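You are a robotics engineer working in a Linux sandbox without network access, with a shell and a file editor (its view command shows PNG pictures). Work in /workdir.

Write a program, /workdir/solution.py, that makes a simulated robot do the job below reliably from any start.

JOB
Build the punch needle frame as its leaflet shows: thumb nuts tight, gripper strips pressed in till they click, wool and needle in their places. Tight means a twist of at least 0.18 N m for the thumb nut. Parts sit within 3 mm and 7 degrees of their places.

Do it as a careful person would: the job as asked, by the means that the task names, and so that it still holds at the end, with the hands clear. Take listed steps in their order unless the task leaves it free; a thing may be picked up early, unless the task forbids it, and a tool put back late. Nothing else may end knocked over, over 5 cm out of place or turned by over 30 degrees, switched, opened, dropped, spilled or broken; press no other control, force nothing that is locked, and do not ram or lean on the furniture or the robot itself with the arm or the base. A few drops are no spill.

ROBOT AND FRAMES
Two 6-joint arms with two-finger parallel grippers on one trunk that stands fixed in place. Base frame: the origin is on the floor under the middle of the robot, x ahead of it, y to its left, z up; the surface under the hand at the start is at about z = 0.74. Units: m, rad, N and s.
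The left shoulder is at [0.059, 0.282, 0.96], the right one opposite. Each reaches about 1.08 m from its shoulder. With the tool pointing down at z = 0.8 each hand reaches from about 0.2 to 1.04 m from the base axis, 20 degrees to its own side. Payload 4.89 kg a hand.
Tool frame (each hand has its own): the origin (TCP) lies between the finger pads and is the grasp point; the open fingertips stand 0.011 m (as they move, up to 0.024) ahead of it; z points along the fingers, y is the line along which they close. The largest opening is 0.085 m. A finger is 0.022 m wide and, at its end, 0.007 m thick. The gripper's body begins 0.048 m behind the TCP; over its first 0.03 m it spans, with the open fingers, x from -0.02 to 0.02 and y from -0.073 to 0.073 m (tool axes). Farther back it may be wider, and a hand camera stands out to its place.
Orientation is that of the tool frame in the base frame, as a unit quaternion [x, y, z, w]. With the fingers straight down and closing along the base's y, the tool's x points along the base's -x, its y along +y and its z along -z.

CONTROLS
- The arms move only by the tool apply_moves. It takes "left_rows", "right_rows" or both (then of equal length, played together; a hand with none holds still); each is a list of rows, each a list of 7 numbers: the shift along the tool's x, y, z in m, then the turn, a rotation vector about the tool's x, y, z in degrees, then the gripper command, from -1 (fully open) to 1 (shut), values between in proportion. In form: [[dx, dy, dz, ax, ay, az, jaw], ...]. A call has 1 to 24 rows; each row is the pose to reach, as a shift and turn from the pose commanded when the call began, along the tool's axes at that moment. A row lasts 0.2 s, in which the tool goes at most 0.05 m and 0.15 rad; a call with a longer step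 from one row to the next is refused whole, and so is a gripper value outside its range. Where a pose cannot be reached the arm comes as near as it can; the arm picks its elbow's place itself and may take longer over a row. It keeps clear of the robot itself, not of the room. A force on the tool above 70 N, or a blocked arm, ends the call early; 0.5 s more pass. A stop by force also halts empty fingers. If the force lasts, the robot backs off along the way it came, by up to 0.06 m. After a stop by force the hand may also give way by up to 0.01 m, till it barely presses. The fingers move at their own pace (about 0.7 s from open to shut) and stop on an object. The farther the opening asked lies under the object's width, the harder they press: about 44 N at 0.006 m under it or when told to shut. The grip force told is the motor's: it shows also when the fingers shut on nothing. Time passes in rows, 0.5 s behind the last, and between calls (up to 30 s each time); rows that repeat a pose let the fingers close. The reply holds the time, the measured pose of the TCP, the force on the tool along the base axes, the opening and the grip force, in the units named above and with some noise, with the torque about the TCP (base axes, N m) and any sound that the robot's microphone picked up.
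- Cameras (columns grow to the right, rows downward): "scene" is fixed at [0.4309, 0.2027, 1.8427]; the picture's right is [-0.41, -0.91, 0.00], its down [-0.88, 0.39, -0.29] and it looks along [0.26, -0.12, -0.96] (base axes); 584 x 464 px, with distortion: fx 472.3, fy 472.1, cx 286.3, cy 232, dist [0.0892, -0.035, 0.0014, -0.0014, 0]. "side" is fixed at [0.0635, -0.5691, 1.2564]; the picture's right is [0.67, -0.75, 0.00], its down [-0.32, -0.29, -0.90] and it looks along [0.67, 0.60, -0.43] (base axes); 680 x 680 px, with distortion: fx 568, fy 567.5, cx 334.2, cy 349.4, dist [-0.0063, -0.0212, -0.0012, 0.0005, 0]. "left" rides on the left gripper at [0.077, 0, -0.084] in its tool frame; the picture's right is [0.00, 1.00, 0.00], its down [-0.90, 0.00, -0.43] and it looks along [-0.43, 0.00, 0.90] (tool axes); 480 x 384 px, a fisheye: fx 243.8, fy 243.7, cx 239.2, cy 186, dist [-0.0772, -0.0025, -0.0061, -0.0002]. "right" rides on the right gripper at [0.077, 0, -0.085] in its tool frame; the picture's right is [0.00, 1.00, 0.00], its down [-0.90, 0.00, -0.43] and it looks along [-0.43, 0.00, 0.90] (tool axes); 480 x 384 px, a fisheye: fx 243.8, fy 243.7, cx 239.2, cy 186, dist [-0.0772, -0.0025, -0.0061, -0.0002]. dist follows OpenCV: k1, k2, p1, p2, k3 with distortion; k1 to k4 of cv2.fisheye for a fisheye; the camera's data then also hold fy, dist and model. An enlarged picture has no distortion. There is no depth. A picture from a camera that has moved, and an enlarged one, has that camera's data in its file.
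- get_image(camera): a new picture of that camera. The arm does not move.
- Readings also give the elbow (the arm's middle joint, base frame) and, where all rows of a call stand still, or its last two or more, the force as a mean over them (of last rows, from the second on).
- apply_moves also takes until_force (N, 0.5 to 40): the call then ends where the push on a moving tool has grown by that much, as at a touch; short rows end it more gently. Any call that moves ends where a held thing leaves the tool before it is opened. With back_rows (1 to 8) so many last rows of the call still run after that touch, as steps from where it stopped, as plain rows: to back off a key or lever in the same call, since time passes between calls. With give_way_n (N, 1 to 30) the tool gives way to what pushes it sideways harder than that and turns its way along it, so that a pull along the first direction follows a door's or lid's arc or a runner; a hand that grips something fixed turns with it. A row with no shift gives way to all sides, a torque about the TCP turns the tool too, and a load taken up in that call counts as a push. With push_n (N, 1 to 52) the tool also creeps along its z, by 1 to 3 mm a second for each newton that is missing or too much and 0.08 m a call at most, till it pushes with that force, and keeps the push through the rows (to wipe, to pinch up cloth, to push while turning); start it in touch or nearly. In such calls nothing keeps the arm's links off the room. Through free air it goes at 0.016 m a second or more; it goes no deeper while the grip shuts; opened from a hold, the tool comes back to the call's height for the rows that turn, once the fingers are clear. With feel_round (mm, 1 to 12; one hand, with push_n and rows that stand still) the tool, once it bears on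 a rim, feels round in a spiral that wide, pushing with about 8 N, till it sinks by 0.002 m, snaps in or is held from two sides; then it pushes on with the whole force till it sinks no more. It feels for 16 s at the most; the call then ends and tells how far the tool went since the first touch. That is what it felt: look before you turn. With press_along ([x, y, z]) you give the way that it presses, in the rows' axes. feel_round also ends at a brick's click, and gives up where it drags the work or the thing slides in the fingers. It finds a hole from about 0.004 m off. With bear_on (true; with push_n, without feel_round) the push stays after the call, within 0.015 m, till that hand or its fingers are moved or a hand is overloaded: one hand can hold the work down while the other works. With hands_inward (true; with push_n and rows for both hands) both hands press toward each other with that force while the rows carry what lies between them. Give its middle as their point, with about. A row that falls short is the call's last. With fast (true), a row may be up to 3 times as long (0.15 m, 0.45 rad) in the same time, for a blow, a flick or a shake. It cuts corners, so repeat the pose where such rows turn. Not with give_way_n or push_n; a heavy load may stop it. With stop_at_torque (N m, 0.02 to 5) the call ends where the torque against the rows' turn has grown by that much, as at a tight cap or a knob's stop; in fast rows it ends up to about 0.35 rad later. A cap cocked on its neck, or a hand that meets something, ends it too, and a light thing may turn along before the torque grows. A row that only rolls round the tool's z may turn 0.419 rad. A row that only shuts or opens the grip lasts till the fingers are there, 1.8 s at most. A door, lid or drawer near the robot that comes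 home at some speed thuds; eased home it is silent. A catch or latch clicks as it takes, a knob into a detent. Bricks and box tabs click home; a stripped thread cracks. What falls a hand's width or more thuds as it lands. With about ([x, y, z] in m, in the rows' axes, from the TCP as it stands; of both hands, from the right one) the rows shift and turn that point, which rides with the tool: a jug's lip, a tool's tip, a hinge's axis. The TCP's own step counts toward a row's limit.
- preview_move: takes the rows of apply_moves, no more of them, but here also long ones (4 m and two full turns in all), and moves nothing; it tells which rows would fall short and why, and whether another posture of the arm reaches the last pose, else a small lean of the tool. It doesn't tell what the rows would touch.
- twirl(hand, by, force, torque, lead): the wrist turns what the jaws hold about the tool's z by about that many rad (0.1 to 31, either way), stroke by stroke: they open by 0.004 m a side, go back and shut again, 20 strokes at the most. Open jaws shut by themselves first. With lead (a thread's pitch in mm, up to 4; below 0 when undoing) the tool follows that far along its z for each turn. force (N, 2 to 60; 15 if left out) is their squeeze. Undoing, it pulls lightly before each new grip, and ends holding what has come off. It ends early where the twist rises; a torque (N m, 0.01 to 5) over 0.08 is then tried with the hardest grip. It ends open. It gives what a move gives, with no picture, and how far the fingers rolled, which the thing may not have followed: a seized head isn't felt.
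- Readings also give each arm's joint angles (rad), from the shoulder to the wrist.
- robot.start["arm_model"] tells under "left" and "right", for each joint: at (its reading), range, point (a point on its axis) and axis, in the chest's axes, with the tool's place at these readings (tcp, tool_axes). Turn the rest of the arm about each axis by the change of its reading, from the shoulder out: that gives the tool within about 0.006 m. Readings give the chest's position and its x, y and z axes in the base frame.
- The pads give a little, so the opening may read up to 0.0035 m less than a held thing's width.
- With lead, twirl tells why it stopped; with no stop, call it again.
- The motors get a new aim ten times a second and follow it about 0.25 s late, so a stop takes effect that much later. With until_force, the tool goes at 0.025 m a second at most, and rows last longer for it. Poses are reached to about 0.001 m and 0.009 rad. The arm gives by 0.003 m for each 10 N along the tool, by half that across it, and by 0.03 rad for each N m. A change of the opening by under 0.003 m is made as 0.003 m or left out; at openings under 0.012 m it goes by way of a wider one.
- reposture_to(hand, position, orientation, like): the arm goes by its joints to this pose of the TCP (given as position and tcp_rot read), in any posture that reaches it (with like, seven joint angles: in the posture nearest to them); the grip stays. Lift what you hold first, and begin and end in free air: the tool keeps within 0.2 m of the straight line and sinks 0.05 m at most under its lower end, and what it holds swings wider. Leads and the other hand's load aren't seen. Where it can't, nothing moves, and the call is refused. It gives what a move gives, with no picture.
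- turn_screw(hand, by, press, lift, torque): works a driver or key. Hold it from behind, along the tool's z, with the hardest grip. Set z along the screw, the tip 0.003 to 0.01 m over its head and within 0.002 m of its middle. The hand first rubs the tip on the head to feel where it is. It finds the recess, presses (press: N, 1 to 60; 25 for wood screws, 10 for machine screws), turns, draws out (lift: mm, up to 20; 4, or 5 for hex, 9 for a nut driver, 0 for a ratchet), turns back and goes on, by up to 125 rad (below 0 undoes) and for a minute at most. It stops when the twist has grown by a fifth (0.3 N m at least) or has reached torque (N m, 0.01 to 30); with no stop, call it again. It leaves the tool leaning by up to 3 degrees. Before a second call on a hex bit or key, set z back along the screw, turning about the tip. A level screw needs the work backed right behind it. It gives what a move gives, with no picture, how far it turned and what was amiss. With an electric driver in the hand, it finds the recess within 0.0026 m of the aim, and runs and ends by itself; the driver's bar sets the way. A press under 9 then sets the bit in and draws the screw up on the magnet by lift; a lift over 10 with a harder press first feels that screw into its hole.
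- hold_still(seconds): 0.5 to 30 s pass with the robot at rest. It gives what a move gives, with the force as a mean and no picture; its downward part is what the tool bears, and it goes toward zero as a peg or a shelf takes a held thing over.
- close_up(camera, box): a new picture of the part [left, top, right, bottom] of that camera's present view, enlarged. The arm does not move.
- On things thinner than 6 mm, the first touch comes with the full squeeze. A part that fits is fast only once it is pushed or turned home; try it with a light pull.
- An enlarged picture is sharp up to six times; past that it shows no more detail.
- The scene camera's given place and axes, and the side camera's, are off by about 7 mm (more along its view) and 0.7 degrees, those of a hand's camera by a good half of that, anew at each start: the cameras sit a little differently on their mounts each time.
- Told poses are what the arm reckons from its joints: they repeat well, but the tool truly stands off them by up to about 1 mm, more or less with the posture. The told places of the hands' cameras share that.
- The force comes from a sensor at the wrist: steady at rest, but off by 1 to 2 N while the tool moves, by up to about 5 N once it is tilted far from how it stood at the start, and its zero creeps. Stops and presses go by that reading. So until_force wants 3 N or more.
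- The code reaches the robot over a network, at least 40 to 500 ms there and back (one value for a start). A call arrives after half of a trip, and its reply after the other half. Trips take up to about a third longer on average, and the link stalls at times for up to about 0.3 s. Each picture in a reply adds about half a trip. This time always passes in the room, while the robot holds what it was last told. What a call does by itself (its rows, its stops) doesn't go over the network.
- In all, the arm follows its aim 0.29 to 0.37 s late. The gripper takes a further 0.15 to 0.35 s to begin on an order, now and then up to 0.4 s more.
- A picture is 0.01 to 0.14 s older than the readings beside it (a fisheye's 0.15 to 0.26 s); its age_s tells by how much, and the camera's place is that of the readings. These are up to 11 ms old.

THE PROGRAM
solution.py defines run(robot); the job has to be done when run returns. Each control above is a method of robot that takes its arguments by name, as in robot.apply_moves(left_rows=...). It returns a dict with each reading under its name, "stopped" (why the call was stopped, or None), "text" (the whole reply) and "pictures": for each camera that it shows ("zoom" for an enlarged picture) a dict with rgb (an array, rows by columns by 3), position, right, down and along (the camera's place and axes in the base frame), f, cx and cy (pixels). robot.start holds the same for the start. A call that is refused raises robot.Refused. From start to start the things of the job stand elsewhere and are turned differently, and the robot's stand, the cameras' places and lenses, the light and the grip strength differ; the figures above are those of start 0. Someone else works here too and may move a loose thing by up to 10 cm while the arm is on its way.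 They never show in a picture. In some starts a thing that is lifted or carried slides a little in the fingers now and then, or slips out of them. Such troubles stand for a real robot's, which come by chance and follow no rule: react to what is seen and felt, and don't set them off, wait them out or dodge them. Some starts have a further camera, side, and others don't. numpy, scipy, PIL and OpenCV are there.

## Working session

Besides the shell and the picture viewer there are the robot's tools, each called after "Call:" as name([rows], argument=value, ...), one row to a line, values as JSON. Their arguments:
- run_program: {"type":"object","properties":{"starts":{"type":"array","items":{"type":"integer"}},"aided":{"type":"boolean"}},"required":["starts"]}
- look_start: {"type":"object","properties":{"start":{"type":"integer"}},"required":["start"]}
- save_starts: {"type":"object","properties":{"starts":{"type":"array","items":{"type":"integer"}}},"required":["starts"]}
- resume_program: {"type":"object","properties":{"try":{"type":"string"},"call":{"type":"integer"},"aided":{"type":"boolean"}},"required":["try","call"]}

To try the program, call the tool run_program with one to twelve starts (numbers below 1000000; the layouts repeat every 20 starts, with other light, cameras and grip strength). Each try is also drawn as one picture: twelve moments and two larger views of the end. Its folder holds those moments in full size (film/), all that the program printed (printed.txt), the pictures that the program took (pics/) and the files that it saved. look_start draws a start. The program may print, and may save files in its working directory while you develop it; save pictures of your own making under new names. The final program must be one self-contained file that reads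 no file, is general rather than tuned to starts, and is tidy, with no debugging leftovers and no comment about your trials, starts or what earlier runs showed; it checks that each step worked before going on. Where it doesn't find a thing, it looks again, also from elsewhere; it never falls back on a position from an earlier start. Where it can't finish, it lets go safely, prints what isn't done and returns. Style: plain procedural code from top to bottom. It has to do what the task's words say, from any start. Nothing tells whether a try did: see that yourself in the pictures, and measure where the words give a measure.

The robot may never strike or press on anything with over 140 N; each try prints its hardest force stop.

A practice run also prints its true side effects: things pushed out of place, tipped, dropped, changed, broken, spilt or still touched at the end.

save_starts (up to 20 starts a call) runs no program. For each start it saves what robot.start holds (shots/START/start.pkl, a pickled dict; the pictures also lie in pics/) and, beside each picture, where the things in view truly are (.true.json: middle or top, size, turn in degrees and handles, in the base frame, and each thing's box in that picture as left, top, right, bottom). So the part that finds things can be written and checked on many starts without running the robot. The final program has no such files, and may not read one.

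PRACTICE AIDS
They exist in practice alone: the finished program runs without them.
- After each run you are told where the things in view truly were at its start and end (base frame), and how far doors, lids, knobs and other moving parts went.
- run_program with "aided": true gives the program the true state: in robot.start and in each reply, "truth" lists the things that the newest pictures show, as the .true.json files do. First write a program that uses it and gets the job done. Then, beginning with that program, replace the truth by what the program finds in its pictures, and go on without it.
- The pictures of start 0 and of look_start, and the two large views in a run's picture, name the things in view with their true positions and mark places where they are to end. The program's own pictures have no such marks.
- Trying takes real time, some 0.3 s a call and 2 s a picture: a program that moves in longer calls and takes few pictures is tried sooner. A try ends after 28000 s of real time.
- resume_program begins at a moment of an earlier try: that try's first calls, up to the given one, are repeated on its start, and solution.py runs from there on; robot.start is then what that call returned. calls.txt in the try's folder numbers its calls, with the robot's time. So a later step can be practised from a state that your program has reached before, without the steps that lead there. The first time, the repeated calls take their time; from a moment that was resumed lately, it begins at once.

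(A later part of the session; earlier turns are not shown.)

```bash
cd /workdir && cat src/p4_job.py
```

```text
# ---------------------------------------------------------------- handling

def close_on(hand, thing, grasp, width):
    """Shuts the fingers on a thing and checks that they hold it."""
    squeeze = 0.0045 if thing["name"] == "wool" else 0.007
    opening = set_jaws(hand, width - squeeze)
    if not width - 0.0055 < opening < width + 0.004 or readings[hand + "_grip_force"] < 3:
        set_jaws(hand, width + 0.012)
        raise Setback(f"the fingers missed the {thing['name']}")
    thing.update(hand=hand, grip=inv(grasp), width=width, seat=None)


def check_grip(hand, thing):
    """Measures how a thing sits in the hand, which it may have slid or swung in."""
    pads = tool[hand] @ pose((0, 0, 0.012))
    before, hull = thing["pose"], put(thing["pose"], thing["kind"]["hull"])
    picture = snap(hand, hull[norm(hull - pads[:3, 3], axis=1) < 0.11], 0.012)
    if measure([picture], thing, HELD, pads) < 0.35:
        thing["pose"] = before
        raise Setback(f"the {thing['name']} does not show in the hand")
    thing["grip"] = inv(tool[hand]) @ thing["pose"]


def take_hold(thing, way):
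    """Takes a last look, comes down over the thing by feel and grips it."""
    hand, grasp = way["hand"], way["grasp"]
    thing["pose"] = thing["origin"] = way["twin"]
    set_jaws(hand, way["opening"])
    travel(hand, viewpoint(hand, middle_of(thing), 0.19 + 0.3 * thing["kind"]["size"], thing["pose"] @ grasp))
    leeway = (0.003, 0.003, 0.0007, 0.002, 0.002, 0.02 if thing["kind"]["folds"] < 5 else 1e-4)
    try:
        if settle([picture_of(hand, thing)], thing, leeway, (0.003, 0.003, 0, 0, 0, 0), 4) < GOOD:
            raise Setback(f"the {thing['name']} has been moved")
        above = shifted(thing["pose"] @ grasp, 0.045 * UP)
        travel(hand, above)
        trim(hand, above)
        if feel(hand, -0.045 * UP) > 0.002:
            raise Setback(f"the fingers met something on their way to the {thing['name']}")
        close_on(hand, thing, grasp, way["width"])
    except Setback:
        lose(thing)
        raise


def drag(hand, on_top, shift, force):
    """Slides what lies under the shut fingertips at that pose."""
    set_jaws(hand, 0)
    travel(hand, shifted(on_top, 0.03 * UP))
    trim(hand, shifted(on_top, 0.03 * UP))
    touched = 0.001 < feel(hand, -0.036 * UP, 4) < 0.01
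    if touched:
        press(hand, force, 4.6, shift)
    follow(hand, slide(aim[hand], shifted(aim[hand], 0.03 * UP), 0.01))
    if not touched:
        raise Setback("the fingertips did not find what they were to slide")


def make_room(thing):
    """Slides a thing to where the fingers can get around it, or else a tray away from it."""
    way = plan_slide(thing)
    if way:
        drag(*way, 7)
        return move(thing, shifted(thing["pose"], way[2]))
    for holder in named("wide tray", "narrow tray"):
        way = plan_room(thing, holder)
        if way:
            holder["trouble"] += 1
            drag(*way, 22)
            return check_trays()
    raise Setback(f"there is no way to take the {thing['name']}")


def trim(hand, target, about=None):
    """Takes out most of what the arm has missed of a target pose, caring most for the point about."""
    about = target[:3, 3] if about is None else about
    for turning in (True, False):
        turn = turn_of(target @ inv(tool[hand]))
        turn *= turning * np.interp(norm(turn), (0.004, 0.0041, 0.008, 0.02), (0, 0.4, 0.4, 0.9))
        missed = about - put(tool[hand] @ inv(target), about)
        if norm(missed) > 0.0004 or turn.any():
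            missed *= np.interp(norm(missed), (0.0006, 0.0015), (0.6, 1))
            follow(hand, [shifted(turned(aim[hand], turn, about), missed)])


def let_go(hand, opening, away):
    thing = held_by(hand)
    if thing:
        thing["hand"] = None
    set_jaws(hand, opening)
    follow(hand, slide(aim[hand], shifted(aim[hand], away), 0.012))


def pass_over(giver, thing, grasp, width):
    """Passes a thing to the other hand, which takes it with that grasp."""
    taker, first, first_width = OTHER[giver], inv(thing["grip"]), thing["width"]
    T = meeting(giver, first, grasp)
    if T is None:
        raise Setback("the hands cannot meet")
    travel(giver, T @ first)
    check_grip(giver, thing)
    set_jaws(taker, width + 0.012)
    target = thing["pose"] @ grasp
    travel(taker, target @ pose((0, 0, -0.06)), alone=False)
    trim(taker, target @ pose((0, 0, -0.06)))
    try:
        if feel(taker, 0.06 * target[:3, 2]) > 0.002:
            raise Setback("the hands met too early")
        close_on(taker, thing, grasp, width)
    except Setback:
        follow(taker, slide(aim[taker], aim[taker] @ pose((0, 0, -0.06)), 0.012))
        raise
    let_go(giver, first_width + 0.012, -0.06 * aim[giver][:3, 2])
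    park(giver)
    check_grip(taker, thing)


def check_base(hand, pictures):
    """Measures the base anew; if it is not where it was, looks for it from farther off."""
    base = named("base")[0]
    before = base["pose"] = flat(*base["pose"][:2, 3], TABLE + 0.024, turn_of(base["pose"])[2])
    if settle(pictures, base, (0.002, 0.002, 0.0007, 0.001, 0.001, 0.01), (0.004, 0.004, 0, 0, 0, 0.02), 2) > GOOD:
        return True
    move(base, before)
    relocate(look(hand, before[:3, 3], 0.45, 0.28), base)
    return False


HOSTS = {"nut": "leg", "wool": "spindle", "long strip": "long rail", "short strip": "short rail"}
ANCHORS = {"leg": [(0, 0, 0.126)], "spindle": [(0, 0, 0.085)],
           "long rail": [(-0.07, 0, 0.02), (0.07, 0, 0.02)], "short rail": [(-0.04, 0, 0.02), (0.04, 0, 0.02)]}


def hosts_of(name, ideal):
    """The mounted parts that a part at this place of the base goes onto."""
    return [t for t in named(HOSTS.get(name)) if t["seat"] is not None
            and (np.abs((inv(ideal) @ t["ideal"])[:2, 3]) < [KINDS[name]["size"] / 2, 0.015]).all()]


def goal_of(name, ideal):
    """Where a part is to be set down: over its place on the base, following the parts that it goes onto."""
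    hosts = hosts_of(name, ideal)
    if hosts:
        planned, found = (np.vstack([put(t[key], ANCHORS[t["name"]]) for t in hosts]) for key in ("ideal", "seat"))
        (ax, ay, _), (bx, by, _) = planned[-1] - planned[0], found[-1] - found[0]
        turn = np.arctan2(ax * by - ay * bx, ax * bx + ay * by) * UP
        ideal = shifted(turned(ideal, turn, planned.mean(0)), (found - planned).mean(0) * [1, 1, 0])
    return shifted(named("base")[0]["pose"] @ ideal, PROUD.get(name, 0) * UP)


def take_aim(hand, thing, ideal):
    """From above a place on the base: measures the held thing, the base and the parts there.
    False if the hand had to go away to find the base."""
    base = named("base")[0]
    check_grip(hand, thing)
    picture = snap(hand, put(base["pose"] @ ideal, grid((-0.14, 0.14), (-0.14, 0.14), [0])), 0)
    if not check_base(hand, [picture]):
        return False
    for host in hosts_of(thing["name"], ideal):
        before = host["pose"]
        picture = picture_of(hand, host)
        if refit([picture], host, (0.0005, 0.0005, 0.0002, 0.003, 0.003, 0.005), 0.0015) > GOOD:
            host["seat"] = inv(base["pose"]) @ host["pose"]
        else:
            host["pose"] = before
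    return True


def lower(hand, thing, goal, depth):
    """Lowers a held thing into or onto the goal by feel. Returns the opening to let go with,
    and whether the thing was felt to go all the way."""
    ideal = inv(named("base")[0]["pose"]) @ goal if thing["ideal"] is None else thing["ideal"]

    def still_to_go():
        return (put(thing["pose"], thing["kind"]["hull"]) - put(goal, thing["kind"]["hull"]))[:, 2].max()

    for aside in (0, 0.002, -0.002, 0.004, -0.004):
        as_held = [np.array([inv(thing["grip"])]), [thing["width"]], None]
        costs, choices = rate_grasps(hand, thing, goal, depth + 0.02, as_held)
        if costs[0] == np.inf:
            raise Setback(f"the {thing['name']} cannot be put there as it is held")
        goal, opening = choices[0]
        ideal = min(twins(thing, ideal), key=lambda T: apart(named("base")[0]["pose"] @ T, goal)[1])
        travel(hand, shifted(goal, (depth + 0.02) * UP) @ inv(thing["grip"]))
        if floor_at(goal[None, :3, 3])[0] > TABLE + 0.02:
            found = take_aim(hand, thing, ideal)
            goal = goal_of(thing["name"], ideal)
            if not found:
                continue
        entry = shifted(goal, (depth + 0.004) * UP + aside * unit(aim[hand][:3, 0] * [1, 1, 0])) @ inv(thing["grip"])
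        follow(hand, slide(aim[hand], entry, 0.008))
        trim(hand, entry, goal[:3, 3])
        feel(hand, -(depth + 0.01) * UP)
        before = np.inf
        while not clicked(thing):
            check_grip(hand, thing)
            print("   lower", thing["name"], "short", round(still_to_go() * 1000, 1))
            if not 0.0025 < still_to_go() < before - 0.002:
                break
            before = still_to_go()
            press(hand, 10, 1, feel_round=3)
            feel(hand, -max(still_to_go() + 0.004, 0.001) * UP)
        if clicked(thing) or still_to_go() < depth / 2 or not rise(hand, depth + 0.012 - (thing["pose"] - goal)[2, 3]):
            return opening, abs(still_to_go()) < 0.0025
    raise Setback(f"the {thing['name']} does not go in")


def misplacement(thing, ideal):
    """How far a thing is from its place on the base: at its middle, in height at its ends, and in angle."""
    place, kind = named("base")[0]["pose"] @ ideal, thing["kind"]
    place = min(twins(thing, place), key=lambda T: apart(thing["pose"], T)[1])
    askew = apart(thing["pose"], place)[1] if kind["folds"] < 5 else np.arccos(np.clip(thing["pose"][2, 2], -1, 1))
    height = np.abs(put(thing["pose"], kind["hull"]) - put(place, kind["hull"]))[:, 2].max()
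    return norm((middle_of(thing) - put(place, kind["middle"]))[:2]), height, askew


def confirm(hand, thing, felt):
    """Looks whether a part that was let go sits in its place; more sharply unless it was felt to."""
    pictures = two_views(hand, thing, 0.07)
    if not check_base(hand, pictures):
        raise Setback("the base did not show where it was")
    thing["pose"] = shifted(goal_of(thing["name"], thing["ideal"]), -PROUD.get(thing["name"], 0) * UP)
    score = measure(pictures, thing, LYING[:1 if felt else None])
    off, high, askew = misplacement(thing, thing["ideal"])
    print("   confirm", felt, round(float(score), 2), round(off * 1000, 1), round(high * 1000, 1), round(np.degrees(askew), 1))
    if score < GOOD or off > 0.0045 or high > 0.0026 or askew > 0.1:
        raise Setback(f"the {thing['name']} does not sit in its place")


def count_in(thing):
    """Counts a part as mounted; a rail keeps the place that it was seen to have."""
    base, ideal = named("base")[0], thing["ideal"]
    seen = inv(base["pose"]) @ thing["pose"]
    thing["seat"] = flat(*seen[:2, 3], ideal[2, 3], turn_of(seen)[2]) if "rail" in thing["name"] else ideal
    move(base, base["pose"])


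def carry(thing, way):
    """Carries a thing as planned and lowers it; returns the hand that holds it, and what lower returns."""
    take_hold(thing, way)
    if not rise(way["hand"], 0.05):
        let_go(way["hand"], way["opening"], 0.04 * UP)
        raise Setback(f"the {thing['name']} is stuck")
    check_grip(way["hand"], thing)
    if way["second"]:
        pass_over(way["hand"], thing, *way["second"])
    return thing["hand"], *lower(thing["hand"], thing, way["goal"], way["depth"])


def set_down(hand, thing):
    """Puts a held thing back, or on a free place; failing that, sets it down there just as it is held."""
    thing["ideal"], places = None, list(itertools.islice(resting_places(thing), 8))
    for place, depth in [(thing["origin"], max(DEPTHS[thing["name"]], SETTING_DOWN)), *places]:
        with suppress(Setback):
            if held_by(hand):
                return let_go(hand, lower(hand, thing, place, depth)[0], 0.04 * UP)
    for place, _ in places[::-1]:
        with suppress(Setback):
            if held_by(hand):
                travel(hand, shifted(aim[hand], place[:3, 3] + 0.1 * UP - middle_of(thing)))
                break
    if held_by(hand):
        feel(hand, (TABLE - middle_of(thing)[2]) * UP)
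        lose(thing)
        let_go(hand, thing["width"] + 0.012, 0.03 * UP)


def regroup():
    """After a setback: lifts the hands, sees whether the base or a tray has moved, and empties the hands."""
    for hand in HANDS:
        with suppress(Setback):
            if tool[hand][2, 3] < 0.89:
                rise(hand, 0.91 - tool[hand][2, 3])
    with suppress(Setback):
        hand = "right" if held_by("left") else "left"
        check_base(hand, [look(hand, named("base")[0]["pose"][:3, 3], 0.42, 0.22)])
    check_trays()
    for hand in HANDS:
        if held_by(hand):
            with suppress(Setback):
                set_down(hand, held_by(hand))


PITCH, FLAT, TWIST = 0.001, np.pi / 6, 0.3


def swing(hand, nut, to_sink):
    """How far back and how far on (clockwise from above) the hand can swing about a nut's axis."""
    packed, balls = obstacles(nut), gripper_balls(nut["width"] + 0.008)
    ends = []
    for way in (-1, 1):
        angles = way * np.arange(37) * np.pi / 36
        poses = np.array([shifted(turned(aim[hand], -a * UP, middle_of(nut)), -to_sink * UP) for a in angles])
        spare, roll, _, joints = posture(hand, poses)
        clear = [clearance(packed, T, balls, 0.001) > 0 for T in poses]
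        free = (spare > 0) & (np.abs(np.diff(roll, prepend=roll[0])) < 1) & (arm_clearance(packed, joints) > 0.01) & clear
        ends.append(angles[max(np.argmin(np.r_[free, False]) - 1, 0)])
    return ends


def tighten(hand, nut):
    """Turns a held nut down its stud stroke by stroke, at last step by step until the twist is well over what is asked."""
    start, axis, seat = aim[hand], middle_of(nut), named("base")[0]["pose"] @ nut["ideal"]
    to_sink = max((nut["pose"] - seat)[2, 3], 0)
    back, on = swing(hand, nut, to_sink)
    nut["hand"], angle, turns, snug = None, 0.0, 0.0, False

    def at(a):
        return shifted(turned(start, -a * UP, axis), -min(turns * PITCH, to_sink) * UP)

    while turns < 12 and on - back > FLAT:
        flats = int((angle - max(back, min(on, np.pi / 2) - np.pi)) / FLAT + 1e-6)
        jaws[hand] = nut["width"] + 0.008
        follow(hand, [aim[hand]] + [at(a) for a in np.linspace(angle, angle - flats * FLAT, 4 * flats + 1)])
        angle, idle = angle - flats * FLAT, readings[hand + "_wrist_torque"][2]
        jaws[hand] = nut["width"] - 0.007
        if snug:
            for angle in np.arange(angle, min(on, angle + 1), 0.07):
                follow(hand, [at(angle)])
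                if readings[hand + "_wrist_torque"][2] - idle > TWIST and holds(hand, nut):
                    nut["pose"] = shifted(nut["pose"], -to_sink * UP)
                    return
            turns, snug = turns + 0.15, False
            continue
        end = min(on, angle + np.pi)
        poses = [aim[hand]] + [at(a) for a in np.linspace(angle, end, int((end - angle) / 0.144) + 2)[1:]]
        stopped = steer(hand, poses, stop_at_torque=0.14)
        aim[hand], snug = tool[hand] if stopped else poses[-1], bool(stopped)
        swung = (1 - turn_of(aim[hand] @ inv(at(angle)))[2]) % (2 * np.pi) - 1
        angle, turns = angle + swung, turns + max(swung / (2 * np.pi), 0.1)
        if not holds(hand, nut) or stopped and "torque" not in stopped:
            break
    let_go(hand, nut["width"] + 0.012, 0.04 * UP)
    raise Setback("the nut does not draw tight")


def click_in(strip):
    """Presses on a strip with the shut fingers, harder and harder, until it is heard to click."""
    for along in (0, 0.3, -0.3):
        way = not clicked(strip) and finger_on(strip, alongs=[along], asides=[0])
        if not way:
            continue
        hand, above = way[0], shifted(way[1], 0.022 * UP)
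        set_jaws(hand, 0)
        travel(hand, above)
        trim(hand, above)
        sits = abs(feel(hand, -0.026 * UP) - 0.0055) < 0.0035
        for force in (22, 36, 50):
            if sits and not clicked(strip):
                press(hand, force, 2)
        follow(hand, slide(aim[hand], shifted(aim[hand], 0.03 * UP), 0.01))
        if not sits:
            break
    if not clicked(strip):
        raise Setback(f"the {strip['name']} does not click in")


# ---------------------------------------------------------------- the job

# The leaflet's steps, each with its parts and their poses on the base; within a step the order is free.
STEPS = [[("spindle", flat(0.135, 0.06, -0.019))] + [("leg", flat(x, y, -0.018)) for x, y in np.array(CORNERS) / 1000],
         [("long rail", flat(-0.032, y, 0.0745)) for y in (0.085, -0.085)],
         [("short rail", flat(x, 0, 0.0745, np.pi / 2)) for x in (0.083, -0.147)],
         [("nut", flat(x, y, 0.0945)) for x, y in np.array(CORNERS) / 1000],
         [("long strip", flat(-0.032, y, 0.0885)) for y in (0.085, -0.085)]
         + [("short strip", flat(x, 0, 0.0885, np.pi / 2)) for x in (-0.147, 0.083)]
         + [("wool", flat(0.135, 0.06, 0)), ("needle", flat(0.135, -0.06, -0.014))]]
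TRIES = 8


def find_again(part, goal):
    """Looks for a lost part where it came from or was to go, if it was lost there, and else nearby."""
    for T in (part["origin"], goal):
        if part["hand"] and norm((T - part["pose"])[:2, 3]) < 0.02 and examine(add(part["name"], T)):
            return things[-1]
    return hunt(part["name"], middle_of(part), False)


def choose(name, goal):
    """Finds and measures a loose part for the goal: one that was lost or is under way, else the nearest
    that gave least trouble."""
    def rank(thing):
        distance = norm(middle_of(thing)[:2] - goal[:2, 3])
        return distance > 0.01, thing["trouble"], distance

    while lost:
        part = lost.pop()
        found = find_again(part, goal)
        if found and found["name"] == name:
            return found
    for thing in sorted([t for t in named(name) if t["seat"] is None], key=rank):
        thing["trouble"] += 1
        found = examine(thing)
        if not found:
            check_trays()
            found = hunt(name, middle_of(thing), False)
        if found:
            return found
    found = hunt(name, goal[:3, 3], True) or examine(add(name, goal))
    if not found:
        raise Setback(f"no {name} was found")
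    return found


def bring_nearer(thing, way):
    """Takes a thing that cannot go straight to its place to a resting place, or else slides it."""
    thing["ideal"] = None
    if way:
        hand, opening, _ = carry(thing, way)
        let_go(hand, opening, 0.04 * UP)
    else:
        make_room(thing)
    thing["trouble"] = -1


def advance(name, ideal):
    """Brings one such part a step nearer to its place on the base; True once it is there."""
    goal = goal_of(name, ideal)
    thing = choose(name, goal)
    off, high, askew = misplacement(thing, ideal)
    hand, opening, felt, thing["ideal"] = nearer_hand(goal[:3, 3]), None, False, ideal
    if (off > 0.004 or high > PROUD.get(name, 0) + 0.002 or askew > 0.1) and not (clicked(thing) and off < 0.01):
        way = plan(thing, goal)
        if not way or way["goal"] is not goal:
            bring_nearer(thing, way)
            return False
        hand, opening, felt = carry(thing, way)
    elif name == "nut":
        way = route(thing, thing["pose"], 0)
        if not way:
            raise Setback("there is no way to turn the nut")
        take_hold(thing, way)
        hand, opening = way["hand"], way["opening"]
    if name == "nut":
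        tighten(hand, thing)
    if opening:
        let_go(hand, opening, (0.07 if name == "wool" else 0.04) * UP)
    thing["ideal"] = min(twins(thing, ideal), key=lambda T: apart(named("base")[0]["pose"] @ T, thing["pose"])[1])
    if "strip" in name:
        click_in(thing)
    else:
        confirm(hand, thing, felt)
    count_in(thing)
    return True


def missing(parts):
    """Those of the parts that are not mounted yet."""
    return [(name, ideal) for name, ideal in parts
            if not any(t["seat"] is not None and apart(t["ideal"], ideal)[0] < 0.003 for t in named(name))]


def do_step(parts):
    """Mounts the parts of a step, coming back later to one that gives trouble."""
    queue = [(name, ideal, 1) for name, ideal in missing(parts)]
    while queue:
        name, ideal, tries = queue.pop(0)
        try:
            if advance(name, ideal):
                continue
            turn = 0
        except Setback as setback:
            print(f"Setback: {setback}.")
            regroup()
            turn = len(queue) if tries > 2 else 0
        if tries < TRIES:
            queue.insert(turn, (name, ideal, tries + 1))


def prepare(robot):
    link.update(robot=robot, cameras=robot.start["pictures"])
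    note(robot.start)
    for hand in HANDS:
        aim[hand], jaws[hand] = tool[hand], readings[hand + "_opening"]
    for hand in HANDS:
        park(hand)
        set_jaws(hand, 0.02)
    survey(find_base())


def run(robot):
    try:
        prepare(robot)
        for parts in STEPS:
            do_step(parts)
            if missing(parts):
                break
    except Setback as setback:
        print(f"Giving up: {setback}.")
    for hand in HANDS:
        with suppress(Setback):
            park(hand)
    left = [name for parts in STEPS for name, _ in missing(parts)]
    print("Not mounted: " + ", ".join(left) + "." if left else "The frame is built.")
```

```bash
cd /workdir && cat build.sh dev/h.py dev/mk.py dev/x_drop.py dev/show.py lg.sh dev/ed.py
```

```text
#!/bin/bash
# ./build.sh [extra dev file ...]
cd /workdir; cat src/p*.py > dev/core.py; cat dev/core.py "$@" > solution.py; python3 -m py_compile solution.py


# ======== development harness ========
import pickle,time,base64,zlib,sys,builtins,traceback
np.set_printoptions(precision=1,suppress=True,linewidth=200)
LOGF=open('log.txt','w'); N=[0]; PICS=[]; T0=time.time()
def log(*a): builtins.print('[%d]'%N[0],*a,file=LOGF,flush=True)
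def print(*a):
    log(*a)
    if not str(a[0]).startswith(' '): builtins.print('[%d]'%N[0],*a)
_call=call
def call(control,**a):
    N[0]+=1
    r=_call(control,**a)
    h=a.get('hand') or ('left' if 'left_rows' in a else 'right')
    opts={k:v for k,v in a.items() if 'rows' not in k and k not in('box','camera','press_along')}
    if control!='close_up':
        skip=('left_','right_','chest','clock','left ','right ')
        extra=[l for l in r['text'].split('\n') if l.strip() and (not l.startswith(skip)) and 'allow' not in l and 'stops so far' not in l]
        if opts or r['stopped'] or extra or VERBOSE or norm(r[h+'_contact_force'])>8:
            log('     .',control,h,opts,'p',tool[h][:3,3]*1e3,'F',r[h+'_contact_force'],'M',r[h+'_wrist_torque'],'w %.1f g %.0f'%(1e3*r[h+'_opening'],r[h+'_grip_force']),'STOP:'+r['stopped'][:150] if r['stopped'] else '',' / '.join(extra)[:400])
    return r
VERBOSE=False
_snap=snap
def snap(*a,**k):
    p=_snap(*a,**k); q={k:v for k,v in p.items() if k not in('smooth','maps','rgb','free')}
    q.update(n=N[0],jpg=cv2.imencode('.png',p['rgb'])[1],free=cv2.imencode('.png',p['free'])[1],tool=tool[p['hand']].copy(),by=sys._getframe(1).f_code.co_name+'<'+sys._getframe(2).f_code.co_name,things=state_things(),fits=[],mount=mount[p['hand']].copy(),wood=dict(wood))
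    p['rec']=q; PICS.append(q); return p
def state_things(): return [{k:v for k,v in t.items() if k!='kind'} for t in things]
def logged(f):
    def g(pictures,thing,*a,**k):
        b=thing['pose']; fr=sys._getframe(1); who=fr.f_code.co_name; s=f(pictures,thing,*a,**k)
        if who=='measure': who=fr.f_back.f_code.co_name
        if who not in('spot','survey','settle','<listcomp>') and not (who in ('reconsider','relocate') and f.__name__=='refit'):
            fr=tool[thing['hand']] if thing.get('hand') else np.eye(4); m=thing['kind']['middle']
            log('    fit',who,thing['name'],'%.2f'%s,'d',fr[:3,:3].T@(put(thing['pose'],m)-put(b,m))*1e3,np.round(fr[:3,:3].T@turn_of(thing['pose']@inv(b))*1e3).astype(int),'at',thing['pose'][:3,3]*1e3,np.round(thing.get('ripples',[]),1) if who=='examine' and 'ripples' in thing else '')
            for p in pictures:
                if 'rec' in p: p['rec']['fits'].append((thing['name'],thing['pose'].copy(),float(s)))
        return s
    return g
refit=logged(refit); settle=logged(settle)
def _init(self,m): Exception.__init__(self,m); log('    !',m)
Setback.__init__=_init
_trim=trim
def trim(hand,target,about=None):
    e=lambda:(tool[hand]@inv(target)); ab=target[:3,3] if about is None else about
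    b=((put(e(),ab)-ab)*1e3,turn_of(e())*1e3); _trim(hand,target,about); log('    trim',*b,'->',(put(e(),ab)-ab)*1e3,turn_of(e())*1e3)
_plan=plan
def plan(thing,goal):
    t=time.time(); w=_plan(thing,goal)
    if w: T=w['twin']@w['grasp']; log('  plan',thing['name'],w['hand'],'pass' if w['second'] else '','' if w['goal'] is goal else 'relay','cost %.2f lean %d open %.0f'%(w['cost'],np.degrees(np.arccos(-T[2,2].clip(-1,1)))+.5,w['opening']*1e3),'grasp',w['grasp'][:3,3]*1e3,'%.0fs'%(time.time()-t))
    return w
_close_on=close_on
def close_on(hand,thing,*a):
    try: _close_on(hand,thing,*a)
    finally: log('    closed w %.1f g %.0f'%(readings[hand+'_opening']*1e3,readings[hand+'_grip_force']),readings[hand+'_contact_force'])
_tighten=tighten
def tighten(hand,nut):
    n=N[0]; _tighten(hand,nut); log('    tight',readings[hand+'_wrist_torque'],readings[hand+'_contact_force'],'calls',N[0]-n)
def checkpoint(i):
    cams={h:{k:(v if k!='rgb' else v[:,:,:0]) for k,v in link['cameras'][h].items()} for h in HANDS}
    pickle.dump(dict(i=i,n=N[0],things=state_things(),mount=mount,wood=wood,aim=aim,jaws=jaws,cameras=cams,clicks=clicks,readings={k:v for k,v in readings.items() if k not in('pictures','truth','arm_model')}),open('ck%02d.pkl'%i,'wb')); log('CHECKPOINT',i,'%.0fs'%(time.time()-T0))
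def restore(robot,blob):
    S=pickle.loads(zlib.decompress(base64.b64decode(blob))); link.update(robot=robot,cameras=S['cameras']); N[0]=S['n']
    things[:]=[dict({'ideal':None,'trouble':0,'origin':t['pose']},**t,kind=KINDS[t['name']]) for t in S['things']]
    for d,k in((mount,'mount'),(wood,'wood'),(aim,'aim'),(jaws,'jaws'),(readings,'readings')): d.update(S[k])
    clicks[:]=S.get('clicks',[]); note(robot.start); return S['i']
RESUME=None; LAST=99
def run(robot):
    try:
        first=0
        if RESUME: first=restore(robot,RESUME)
        else:
            prepare(robot)
            for h in HANDS: log(h,mount[h][:3,3]*1e3,turn_of(mount[h])*1e3)
            log('survey',[(t['name'],round(float(t.get('score',0)),2)) for t in things if 'score' in t])
        seats=[p for S in STEPS for p in S]
        global advance
        _adv=advance; done=[first]
        def advance(name,ideal):
            if fresh[0]: checkpoint(done[0]); fresh[0]=False
            log('==',done[0],name); ok=_adv(name,ideal)
            if ok: done[0]+=1; fresh[0]=True
            return ok
        fresh=[True]
        for S in STEPS:
            todo=missing(S)[:max(0,LAST+1-done[0])]
            do_step(todo)
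            if missing(todo): print('LEFT',[n for n,_ in missing(todo)]); break
        checkpoint(99); print('DONE',done[0],'%.0fs'%(time.time()-T0))
        for h in HANDS: park(h)
    except Setback as e: print('GAVE UP',e)
    except Exception: log(traceback.format_exc()); raise
    finally: pickle.dump(PICS,open('pics.pkl','wb'))
#!/usr/bin/env python3
"""mk.py [last=N] [from=runs/dir:i] [extra.py]"""
import sys,base64,zlib,pickle,subprocess
tail='';files=['dev/h.py']
for a in sys.argv[1:]:
    if a.startswith('last='): tail+='LAST=%s\n'%a[5:]
    elif a.startswith('from='):
        d,i=a[5:].split(':'); b=open('/workdir/%s/ck%02d.pkl'%(d,int(i)),'rb').read(); print('call',pickle.loads(b)['n']); tail+='RESUME=%r\n'%base64.b64encode(zlib.compress(b)).decode()
    else: files.append(a)
open('/tmp/tail.py','w').write(tail); subprocess.run(['/workdir/build.sh',*files,'/tmp/tail.py'])
import random
INJ=dict(plan=None,rng=None,last=None)
_carry=carry
def carry(thing,way):
    if INJ['rng'] is None: INJ['rng']=random.Random(int(named('base')[0]['pose'][0,3]*1e7))
    r=INJ['rng']; again=INJ['last']==thing['name']
    INJ['plan']=(1 if r.random()<0.3 else 2, r.random()) if r.random()<(0.1 if again else PDROP) else None
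    INJ['last']=None
    try: return _carry(thing,way)
    finally: INJ['plan']=None
_call2=call
def call(control,**a):
    h='left' if 'left_rows' in a else 'right'; load=held_by(h)
    if control=='apply_moves' and INJ['plan'] and load and len(a[h+'_rows'])>3:
        k,u=INJ['plan']; INJ['plan']=(k-1,u) if k>1 else None
        if k==1:
            R=a[h+'_rows']; i=len(R)-1 if 'until_force' in a else int(len(R)*(0.15+0.7*u))
            R=[list(r) for r in R[:i+3]]
            while len(R)<i+3: R.append(list(R[-1]))
            for r in R[i:]: r[6]=max(-1,1-2*(load['width']+0.016)/WIDEST)
            a[h+'_rows']=R[-24:] if len(R)>24 and False else R[:24]; INJ['last']=load['name']; log('  INJECT',load['name'],'lift' if 'until_force' in a else 'travel %d'%i)
    return _call2(control,**a)
def tighten(hand,nut): nut['hand']=None
_confirm=confirm
def confirm(hand,thing,felt):
    if thing['name']!='nut': return _confirm(hand,thing,felt)
    print('   nut left',felt,np.array(misplacement(thing,thing['ideal']))*1e3)
PDROP=0.45
#!/usr/bin/env python3
"""show.py run n1 n2 ... : pictures of these calls with the best (green) and first (magenta) fits; -r raw; -a all things"""
import sys,glob,pickle; sys.path.insert(0,'/workdir/dev')
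from core import *
import core
def pics(run): return pickle.load(open(glob.glob('/workdir/runs/%s*/pics.pkl'%run)[0],'rb'))
def revive(q):
    p=dict(q); p['rgb']=cv2.imdecode(q['jpg'],1); p['free']=cv2.imdecode(q['free'],0); p['maps']={}; p['smooth']=cv2.GaussianBlur(p['rgb'].astype(np.float32),(0,0),0.7)
    mount[p['hand']]=q['mount']; things[:]=[dict(t,kind=KINDS[t['name']]) for t in q['things']]; tool[p['hand']]=q['tool']
    if 'wood' in q: wood.update(q['wood'])
    return p
def over(im,p,name,T,col,s):
    S=inv(eye_of(p))@T; e=outline(KINDS[name],inv(S)[:3,3]); at=pixels(p,put(S,e[:,:3]))
    for x,y in at:
        if abs(x)<2000 and abs(y)<2000: cv2.circle(im,(int((x+.5)*s),int((y+.5)*s)),1,col,-1)
def sheet(ims,cols,f='/tmp/s.png'):
    h=max(i.shape[0] for i in ims); w=max(i.shape[1] for i in ims); ims=[cv2.copyMakeBorder(i,0,h-i.shape[0],0,w-i.shape[1],0) for i in ims]
    while len(ims)%cols: ims.append(0*ims[0])
    cv2.imwrite(f,np.vstack([np.hstack(ims[i:i+cols]) for i in range(0,len(ims),cols)])[:,:,::-1])
if __name__=='__main__':
    P=pics(sys.argv[1]); ims=[]; ns=[int(a) for a in sys.argv[2:] if a.isdigit()]; s=1 if len(ns)>2 else 1.4
    for n in ns:
        q=min(P,key=lambda q:abs(q['n']-n)); p=revive(q); im=cv2.resize(p['rgb'],None,fx=s,fy=s)
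        if '-a' in sys.argv:
            for t in things: over(im,p,t['name'],t['pose'],(0,255,255),s)
        if '-r' not in sys.argv:
            for name in {f[0] for f in q['fits']}-({'base'} if '-b' not in sys.argv else set()):
                F=[f for f in q['fits'] if f[0]==name]; over(im,p,name,max(F,key=lambda f:f[2])[1],(0,255,0),s)
        cv2.putText(im,'%d %s %s'%(q['n'],q['by'],' '.join('%.2f'%f[2] for f in q['fits'][:3])),(4,16),0,0.5,(255,255,0),1); ims.append(im)
    sheet(ims,min(3,len(ims)) if len(ims)!=4 else 2)
def ck(run,i):
    S=pickle.load(open(glob.glob('/workdir/runs/%s*/ck%02d.pkl'%(run,i))[0],'rb')); things[:]=[dict(t,kind=KINDS[t['name']]) for t in S['things']]
    for d,k in((mount,'mount'),(wood,'wood'),(aim,'aim'),(jaws,'jaws'),(readings,'readings')): d.update(S[k])
    tool.update(aim); return S
#!/bin/bash
# lg.sh run from to [grep -v pattern]
awk -v a=$2 -v b=$3 '{n=substr($1,2)+0; if(n>=a&&n<=b) print}' runs/$1*/log.txt | grep -vE "${4:-^$}" | sed -E 's/ +/ /g; s/STOP:stopped in row [0-9]+ \((left|right) hand\): the force on the tool changed.*/TOUCH/; s/apply_moves //' | cut -c1-${W:-200}
import glob
def sub(a,b,n=1):
    fs=[f for f in glob.glob('/workdir/src/p*.py') if a in open(f).read()]
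    assert len(fs)==1,(a,fs); s=open(fs[0]).read(); assert s.count(a)==n,(a,s.count(a)); open(fs[0],'w').write(s.replace(a,b))
def redef(name,text):
    """replace a top-level function (text may hold several)"""
    import re
    for f in glob.glob('/workdir/src/p*.py'):
        s=open(f).read(); m=re.search(r'^def %s\(.*?(?=^\S|\Z)'%name,s,re.S|re.M) if False else re.search(r'^def %s\(.*?\n(?=\n\n|\Z)'%name,s,re.S|re.M)
        if m: open(f,'w').write(s[:m.start()]+(text.strip('\n')+'\n' if text else '')+s[m.end()+(0 if text else 2):]); return
    raise KeyError(name)
```

```bash
cd /workdir && for r in 025_start96 025_start97 025_start95 025_start87 025_start94; do echo "== $r"; grep -nE "Setback|INJECT|LEFT|DONE" runs/$r*/log.txt | sed -E 's/^[0-9]+://; s/ +/ /g' | tr '\n' ';' | cut -c1-1800; echo; done
```

```text
== 025_start96
[223] INJECT long rail travel 15;[224] Setback: the long rail has slipped out.;[250] INJECT long rail travel 8;[251] Setback: the long rail has slipped out.;[336] INJECT short rail travel 8;[337] Setback: the short rail has slipped out.;[501] INJECT nut travel 2;[502] Setback: the nut has slipped out.;[594] INJECT long strip lift;[595] Setback: the long strip has slipped out.;[685] INJECT short strip travel 2;[686] Setback: the short strip has slipped out.;[713] INJECT short strip lift;[714] Setback: the short strip has slipped out.;[837] INJECT wool travel 6;[838] Setback: the wool has slipped out.;[874] Setback: the wool does not show in the hand.;[919] Setback: the wool does not show in the hand.;[952] INJECT needle lift;[953] Setback: the needle has slipped out.;[1007] INJECT long strip lift;[1008] Setback: the long strip has slipped out.;[1050] Setback: the wool does not show in the hand.;[1146] Setback: the wool does not show in the hand.;[1198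] Setback: the wool does not show in the hand.;[1235] INJECT wool lift;[1236] Setback: the wool has slipped out.;[1284] DONE 19 3851s;

== 025_start97
[46] INJECT spindle travel 1;[47] Setback: the spindle has slipped out.;[95] Setback: the spindle does not show in the hand.;[159] INJECT leg travel 10;[160] Setback: the leg has slipped out.;[200] Setback: the leg has slipped out.;[220] Setback: the right hand did not get through: it fell short.;[249] INJECT leg travel 11;[250] Setback: the leg has slipped out.;[404] INJECT long rail lift;[405] Setback: the long rail has slipped out.;[457] INJECT long rail travel 15;[458] Setback: the long rail has slipped out.;[495] Setback: the hands met too early.;[545] Setback: the hands met too early.;[606] INJECT short rail travel 17;[607] Setback: the short rail has slipped out.;[681] INJECT short rail travel 3;[682] Setback: the short rail has slipped out.;[706] INJECT short rail travel 8;[707] Setback: the short rail has slipped out.;[734] Setback: the short rail has slipped out.;[757] INJECT short rail travel 13;[758] Setback: the short rail has slipped out.;[816] INJECT nut lift;[817] Setback: the nut has slipped out.;[911] Setback: the nut does not go in.;[969] INJECT nut lift;[970] Setback: the nut has slipped out.;[1023] INJECT nut travel 6;[1024] Setback: the nut has slipped out.;[1134] Setback: the nut does not go in.;[1224] INJECT long strip travel 10;[1225] Setback: the long strip has slipped out.;[1442] Setback: the wool does not show in the hand.;[1488] Setback: the wool does not show in the hand.;[1534] Setback: the wool does not show in the hand.;[1569] INJECT needle lift;[1570] Setback: the needle has slipped out.;[1635] Setback: the wool does not show in the hand.;[1682] Setback: the wool does not show in the hand.;[1729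] Setback: the wool does not show in the hand.;[1778] Setback: the wool does not show in the hand.;[1825] Setback: the wool does not show in the

== 025_start95
[54] Setback: the spindle does not show in the hand.;[86] INJECT spindle travel 3;[87] Setback: the spindle has slipped out.;[164] Setback: there is no way to take the spindle.;[219] Setback: the leg has slipped out.;[245] INJECT leg travel 6;[246] Setback: the leg has slipped out.;[354] Setback: there is no way to take the spindle.;[371] Setback: there is no way to take the spindle.;[388] Setback: there is no way to take the spindle.;[405] Setback: there is no way to take the spindle.;[422] Setback: there is no way to take the spindle.;[434] LEFT ['spindle'];[434] DONE 4 1138s;

== 025_start87
[47] INJECT spindle travel 6;[48] Setback: the spindle has slipped out.;[106] Setback: the leg has slipped out.;[160] Setback: the leg has slipped out.;[215] Setback: the leg has slipped out.;[271] INJECT leg travel 10;[272] Setback: the leg has slipped out.;[300] INJECT leg travel 2;[301] Setback: the leg has slipped out.;[398] INJECT leg travel 3;[399] Setback: the leg has slipped out.;[456] INJECT long rail travel 15;[457] Setback: the long rail has slipped out.;[565] Setback: the long rail does not go in.;[605] INJECT long rail travel 3;[606] Setback: the long rail has slipped out.;[631] INJECT long rail lift;[632] Setback: the long rail has slipped out.;[748] INJECT short rail travel 10;[749] Setback: the short rail has slipped out.;[851] INJECT nut travel 9;[852] Setback: the nut has slipped out.;[938] Setback: the fingers missed the nut.;[1121] Setback: no nut was found.;[1261] Setback: no nut was found.;[1318] INJECT nut travel 1;[1319] Setback: the nut has slipped out.;[1505] Setback: no nut was found.;[1651] Setback: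 no nut was found.;[1807] Setback: no nut was found.;[1958] Setback: no nut was found.;[2114] Setback: no nut was found.;[2125] LEFT ['nut'];[2125] DONE 12 5354s;

== 025_start94
[159] INJECT leg travel 7;[160] Setback: the leg has slipped out.;[219] INJECT leg travel 9;[220] Setback: the leg has slipped out.;[287] INJECT long rail travel 6;[288] Setback: the long rail has slipped out.;[343] INJECT long rail travel 11;[344] Setback: the long rail has slipped out.;[463] Setback: the short rail does not go in.;[584] INJECT nut lift;[585] Setback: the nut has slipped out.;[606] Setback: the fingers met something on their way to the nut.;[686] INJECT nut travel 5;[687] Setback: the nut has slipped out.;[761] INJECT long strip lift;[762] Setback: the long strip has slipped out.;[857] INJECT long strip travel 14;[858] Setback: the long strip has slipped out.;[884] INJECT long strip lift;[885] Setback: the long strip has slipped out.;[1013] INJECT short strip lift;[1014] Setback: the short strip has slipped out.;[1065] Setback: the short strip cannot be put there as it is held.;[1133] INJECT needle travel 5;[1134] Setback: the needle has slipped out.;[1185] Setback: the needle does not sit in its place.;[1225] INJECT needle travel 1;[1226] Setback: the needle has slipped out.;[1555] Setback: no needle was found.;[1675] Setback: no needle was found.;[1779] INJECT needle lift;[1780] Setback: the needle has slipped out.;[1792] LEFT ['needle'];[1792] DONE 18 5165s;
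```

```bash
cd /workdir && W=170 ./lg.sh 025_start96 860 876; echo; W=170 ./lg.sh 025_start97 1425 1443; echo; W=170 ./lg.sh 025_start95 40 55;  echo; W=170 ./lg.sh 025_start97 85 96
```

```text
[860] trim [ 0.1 0.9 -0.3] [ 0.7 2. -0.3] -> [ 0.3 -0.1 -0.3] [ 1.2 3.9 -0.3]
[861] . left {'until_force': 5.0} p [489.3 89.1 777.3] F [-1.3, -0.1, 0.3] M [0.0, -0.17, 0.01] w 66.0 g 0 
[862] closed w 54.0 g 17 [-1.7, 0.0, 0.7]
[863] . left {'until_force': 8} p [489.2 89. 827.7] F [-1.5, 0.0, -0.2] M [-0.01, -0.19, -0.03] w 54.0 g 17 
[864] fit check_grip wool 0.81 d [-0. 1.4 0.1] [ 0 -1 0] at [489.9 90.3 796.5] 
[867] fit check_grip wool 0.77 d [ 0. -0.5 0.3] [ 0 -1 0] at [740.6 76.8 850.9] 
[868] fit check_base base 0.65 d [ 1.9 -0. 0.4] [0 0 2] at [684.1 211.2 764.4] 
[869] fit take_aim spindle 0.78 d [-1.2 -0.1 0. ] [0 0 0] at [742.1 75.8 745.4] 
[872] trim [0. 1.2 0.4] [ 3.7 -0.3 0. ] -> [ 0. 0.5 -0.1] [ 3.7 -0.3 0. ]
[873] . left {'until_force': 5.0} p [741.7 75.8 795.5] F [-0.8, -0.2, 0.4] M [0.0, -0.16, 0.0] w 53.5 g 16 TOUCH
[874] fit check_grip wool 0.00 d [-0. 0. -0.] [0 0 0] at [742.7 75.9 764. ] 
[874] fit check_grip wool 0.00 d [-0. 0. -0.] [0 0 0] at [742.7 75.9 764. ] 
[874] fit check_grip wool 0.00 d [-0. 0. -0.] [0 0 0] at [742.7 75.9 764. ] 
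[874] ! the wool does not show in the hand
[874] Setback: the wool does not show in the hand.
[875] . left {'until_force': 8} p [741.1 75.6 909.9] F [-1.1, -0.4, -0.4] M [0.04, -0.16, -0.01] w 53.5 g 15 

[1425] fit take_hold wool 0.95 d [ 1.7 -0.7 0.5] [0 0 0] at [457.4 32.3 746.5] 
[1428] trim [ 0.5 -0.4 -1. ] [1. 2.1 3.6] -> [ 0.2 0.5 -0.2] [1. 2.1 3.6]
[1429] . left {'until_force': 5.0} p [457.5 32.5 777.5] F [-0.8, -1.6, 0.1] M [0.23, -0.09, 0.04] w 66.5 g 0 
[1430] closed w 54.0 g 15 [-0.9, -1.5, 0.5]
[1431] . left {'until_force': 8} p [457.4 32.7 827.7] F [-1.1, -1.3, -1.1] M [0.18, -0.14, 0.03] w 54.0 g 15 
[1432] fit check_grip wool 0.81 d [1.2 0.7 0.1] [0 0 0] at [456.6 33.9 796.5] 
[1435] fit check_grip wool 0.81 d [-0.2 0.8 0.1] [ 0 -1 0] at [700.1 24.1 851.1] 
[1436] fit check_base base 0.73 d [1.1 0.3 0.5] [0 0 6] at [639. 158.3 764.5] 
[1437] fit take_aim spindle 0.79 d [-0.2 -0.1 0. ] [0 0 0] at [702. 24.7 745.6] 
[1440] trim [-0.4 -0.3 0.5] [-6.3 0.3 -1. ] -> [-0.3 0.7 -0.3] [ 2.2 0.4 -1. ]
[1441] . left {'until_force': 5.0} p [700.6 23.2 795.5] F [-0.6, -1.9, 1.0] M [0.24, -0.12, 0.04] w 54.0 g 15 TOUCH
[1442] fit check_grip wool 0.00 d [ 0. -0. 0.] [0 0 0] at [702. 24.4 764.2] 
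[1442] fit check_grip wool 0.00 d [ 0. -0. 0.] [0 0 0] at [702. 24.4 764.2] 
[1442] fit check_grip wool 0.00 d [ 0. -0. 0.] [0 0 0] at [702. 24.4 764.2] 
[1442] ! the wool does not show in the hand
[1442] Setback: the wool does not show in the hand.
[1443] . left {'until_force': 8} p [700.3 23.2 909.4] F [-1.1, -1.4, -0.7] M [0.2, -0.14, 0.02] w 54.0 g 15 

[40] fit take_hold spindle 0.99 d [-0.4 0.2 -0.2] [0 0 0] at [ 677. -201.6 748.8] 
[43] trim [-0.2 0.7 -0.7] [ 1.1 1.7 -1.6] -> [-0. -0.4 0.3] [-1.6 1. -1.6]
[44] . left {'until_force': 5.0} p [ 677.4 -201.9 806.3] F [0.4, 0.6, -0.1] M [-0.09, 0.04, 0.0] w 20.4 g 0 
[45] closed w 10.0 g 20 [0.2, 0.3, 0.0]
[46] . left {'until_force': 8} p [ 677. -201.9 856. ] F [-0.1, 0.3, -0.1] M [-0.05, -0.03, 0.01] w 10.0 g 20 
[47] fit check_grip spindle 0.82 d [-0.2 0.1 -0. ] [0 0 0] at [ 677.1 -202.2 798.8] 
[49] fit check_grip spindle 0.93 d [-0.1 0. -0. ] [0 0 0] at [703.2 -29.1 783.9] 
[50] fit check_base base 0.99 d [-0.4 0. -0.4] [0 0 0] at [643.6 105.7 763.6] 
[52] trim [ 0.1 -0.3 -0.8] [-2.4 -1.4 0.2] -> [-0. -0.1 0.2] [-2.4 -1.4 0.2]
[53] . left {'until_force': 5.0} p [703.1 -29.1 802. ] F [0.6, -0.2, 0.5] M [-0.02, -0.02, 0.04] w 10.0 g 20 TOUCH
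[54] fit check_grip spindle 0.00 d [-0. -0. -0.] [0 0 0] at [703.6 -29.3 744.8] 
[54] fit check_grip spindle 0.15 d [ 7. -0. 1.3] [ 0 -5 0] at [697.7 -25.9 743.4] 
[54] fit check_grip spindle 0.17 d [ -0.2 0.1 -14.4] [ 0 -1211 0] at [738.2 -49.1 786.9] 
[54] ! the spindle does not show in the hand
[54] Setback: the spindle does not show in the hand.
[55] . left {'until_force': 8} p [702.6 -28.8 910.1] F [0.2, 0.5, -0.8] M [-0.07, 0.03, -0.01] w 10.0 g 20 

[87] fit check_grip spindle 0.45 d [-0.1 -0.2 -0. ] [0 0 0] at [474.7 32.2 866.8] 
[87] fit check_grip spindle 0.88 d [ 1.3 1.1 -1.9] [ -1 -36 0] at [476. 33.4 868.2] 
[89] fit check_grip spindle 0.83 d [-0.3 -0.3 -0. ] [0 0 0] at [701.1 23.4 785.3] 
[90] fit check_base base 0.99 d [1.3 1.2 0.3] [0 0 1] at [639. 158.5 764.3] 
[93] trim [1.3 0.4 1.2] [ 3. -2. 1.1] -> [-0.6 0.1 -0.1] [ 3. -2. 1.1]
[94] . left {'until_force': 5.0} p [701.8 23.6 803. ] F [-0.5, 0.7, 1.7] M [0.02, -0.06, 0.02] w 9.9 g 27 TOUCH
[95] fit check_grip spindle 0.00 d [-0. -0. -0.] [0 0 0] at [701.1 25.1 747.8] 
[95] fit check_grip spindle 0.09 d [5.7 0. 1.1] [0 0 0] at [696.1 27.9 746.8] 
[95] fit check_grip spindle 0.16 d [ 5.1 -0. 0.8] [0 4 0] at [696.5 27.6 747.1] 
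[95] ! the spindle does not show in the hand
[95] Setback: the spindle does not show in the hand.
[96] . left {'until_force': 8} p [702.2 22.9 910.2] F [-0.4, 0.2, -0.1] M [-0.02, -0.04, 0.0] w 9.9 g 26 
```

```bash
cd /workdir && python3 dev/show.py 025_start96 864 868 874 && cp /tmp/s.png /tmp/a.png && python3 dev/show.py 025_start95 46 50 54 && python3 - <<'E'
import cv2,numpy as np
a,b=cv2.imread('/tmp/a.png'),cv2.imread('/tmp/s.png'); cv2.imwrite('/tmp/s.png',np.vstack([a,b]))
E
```

```text
(no output)
```

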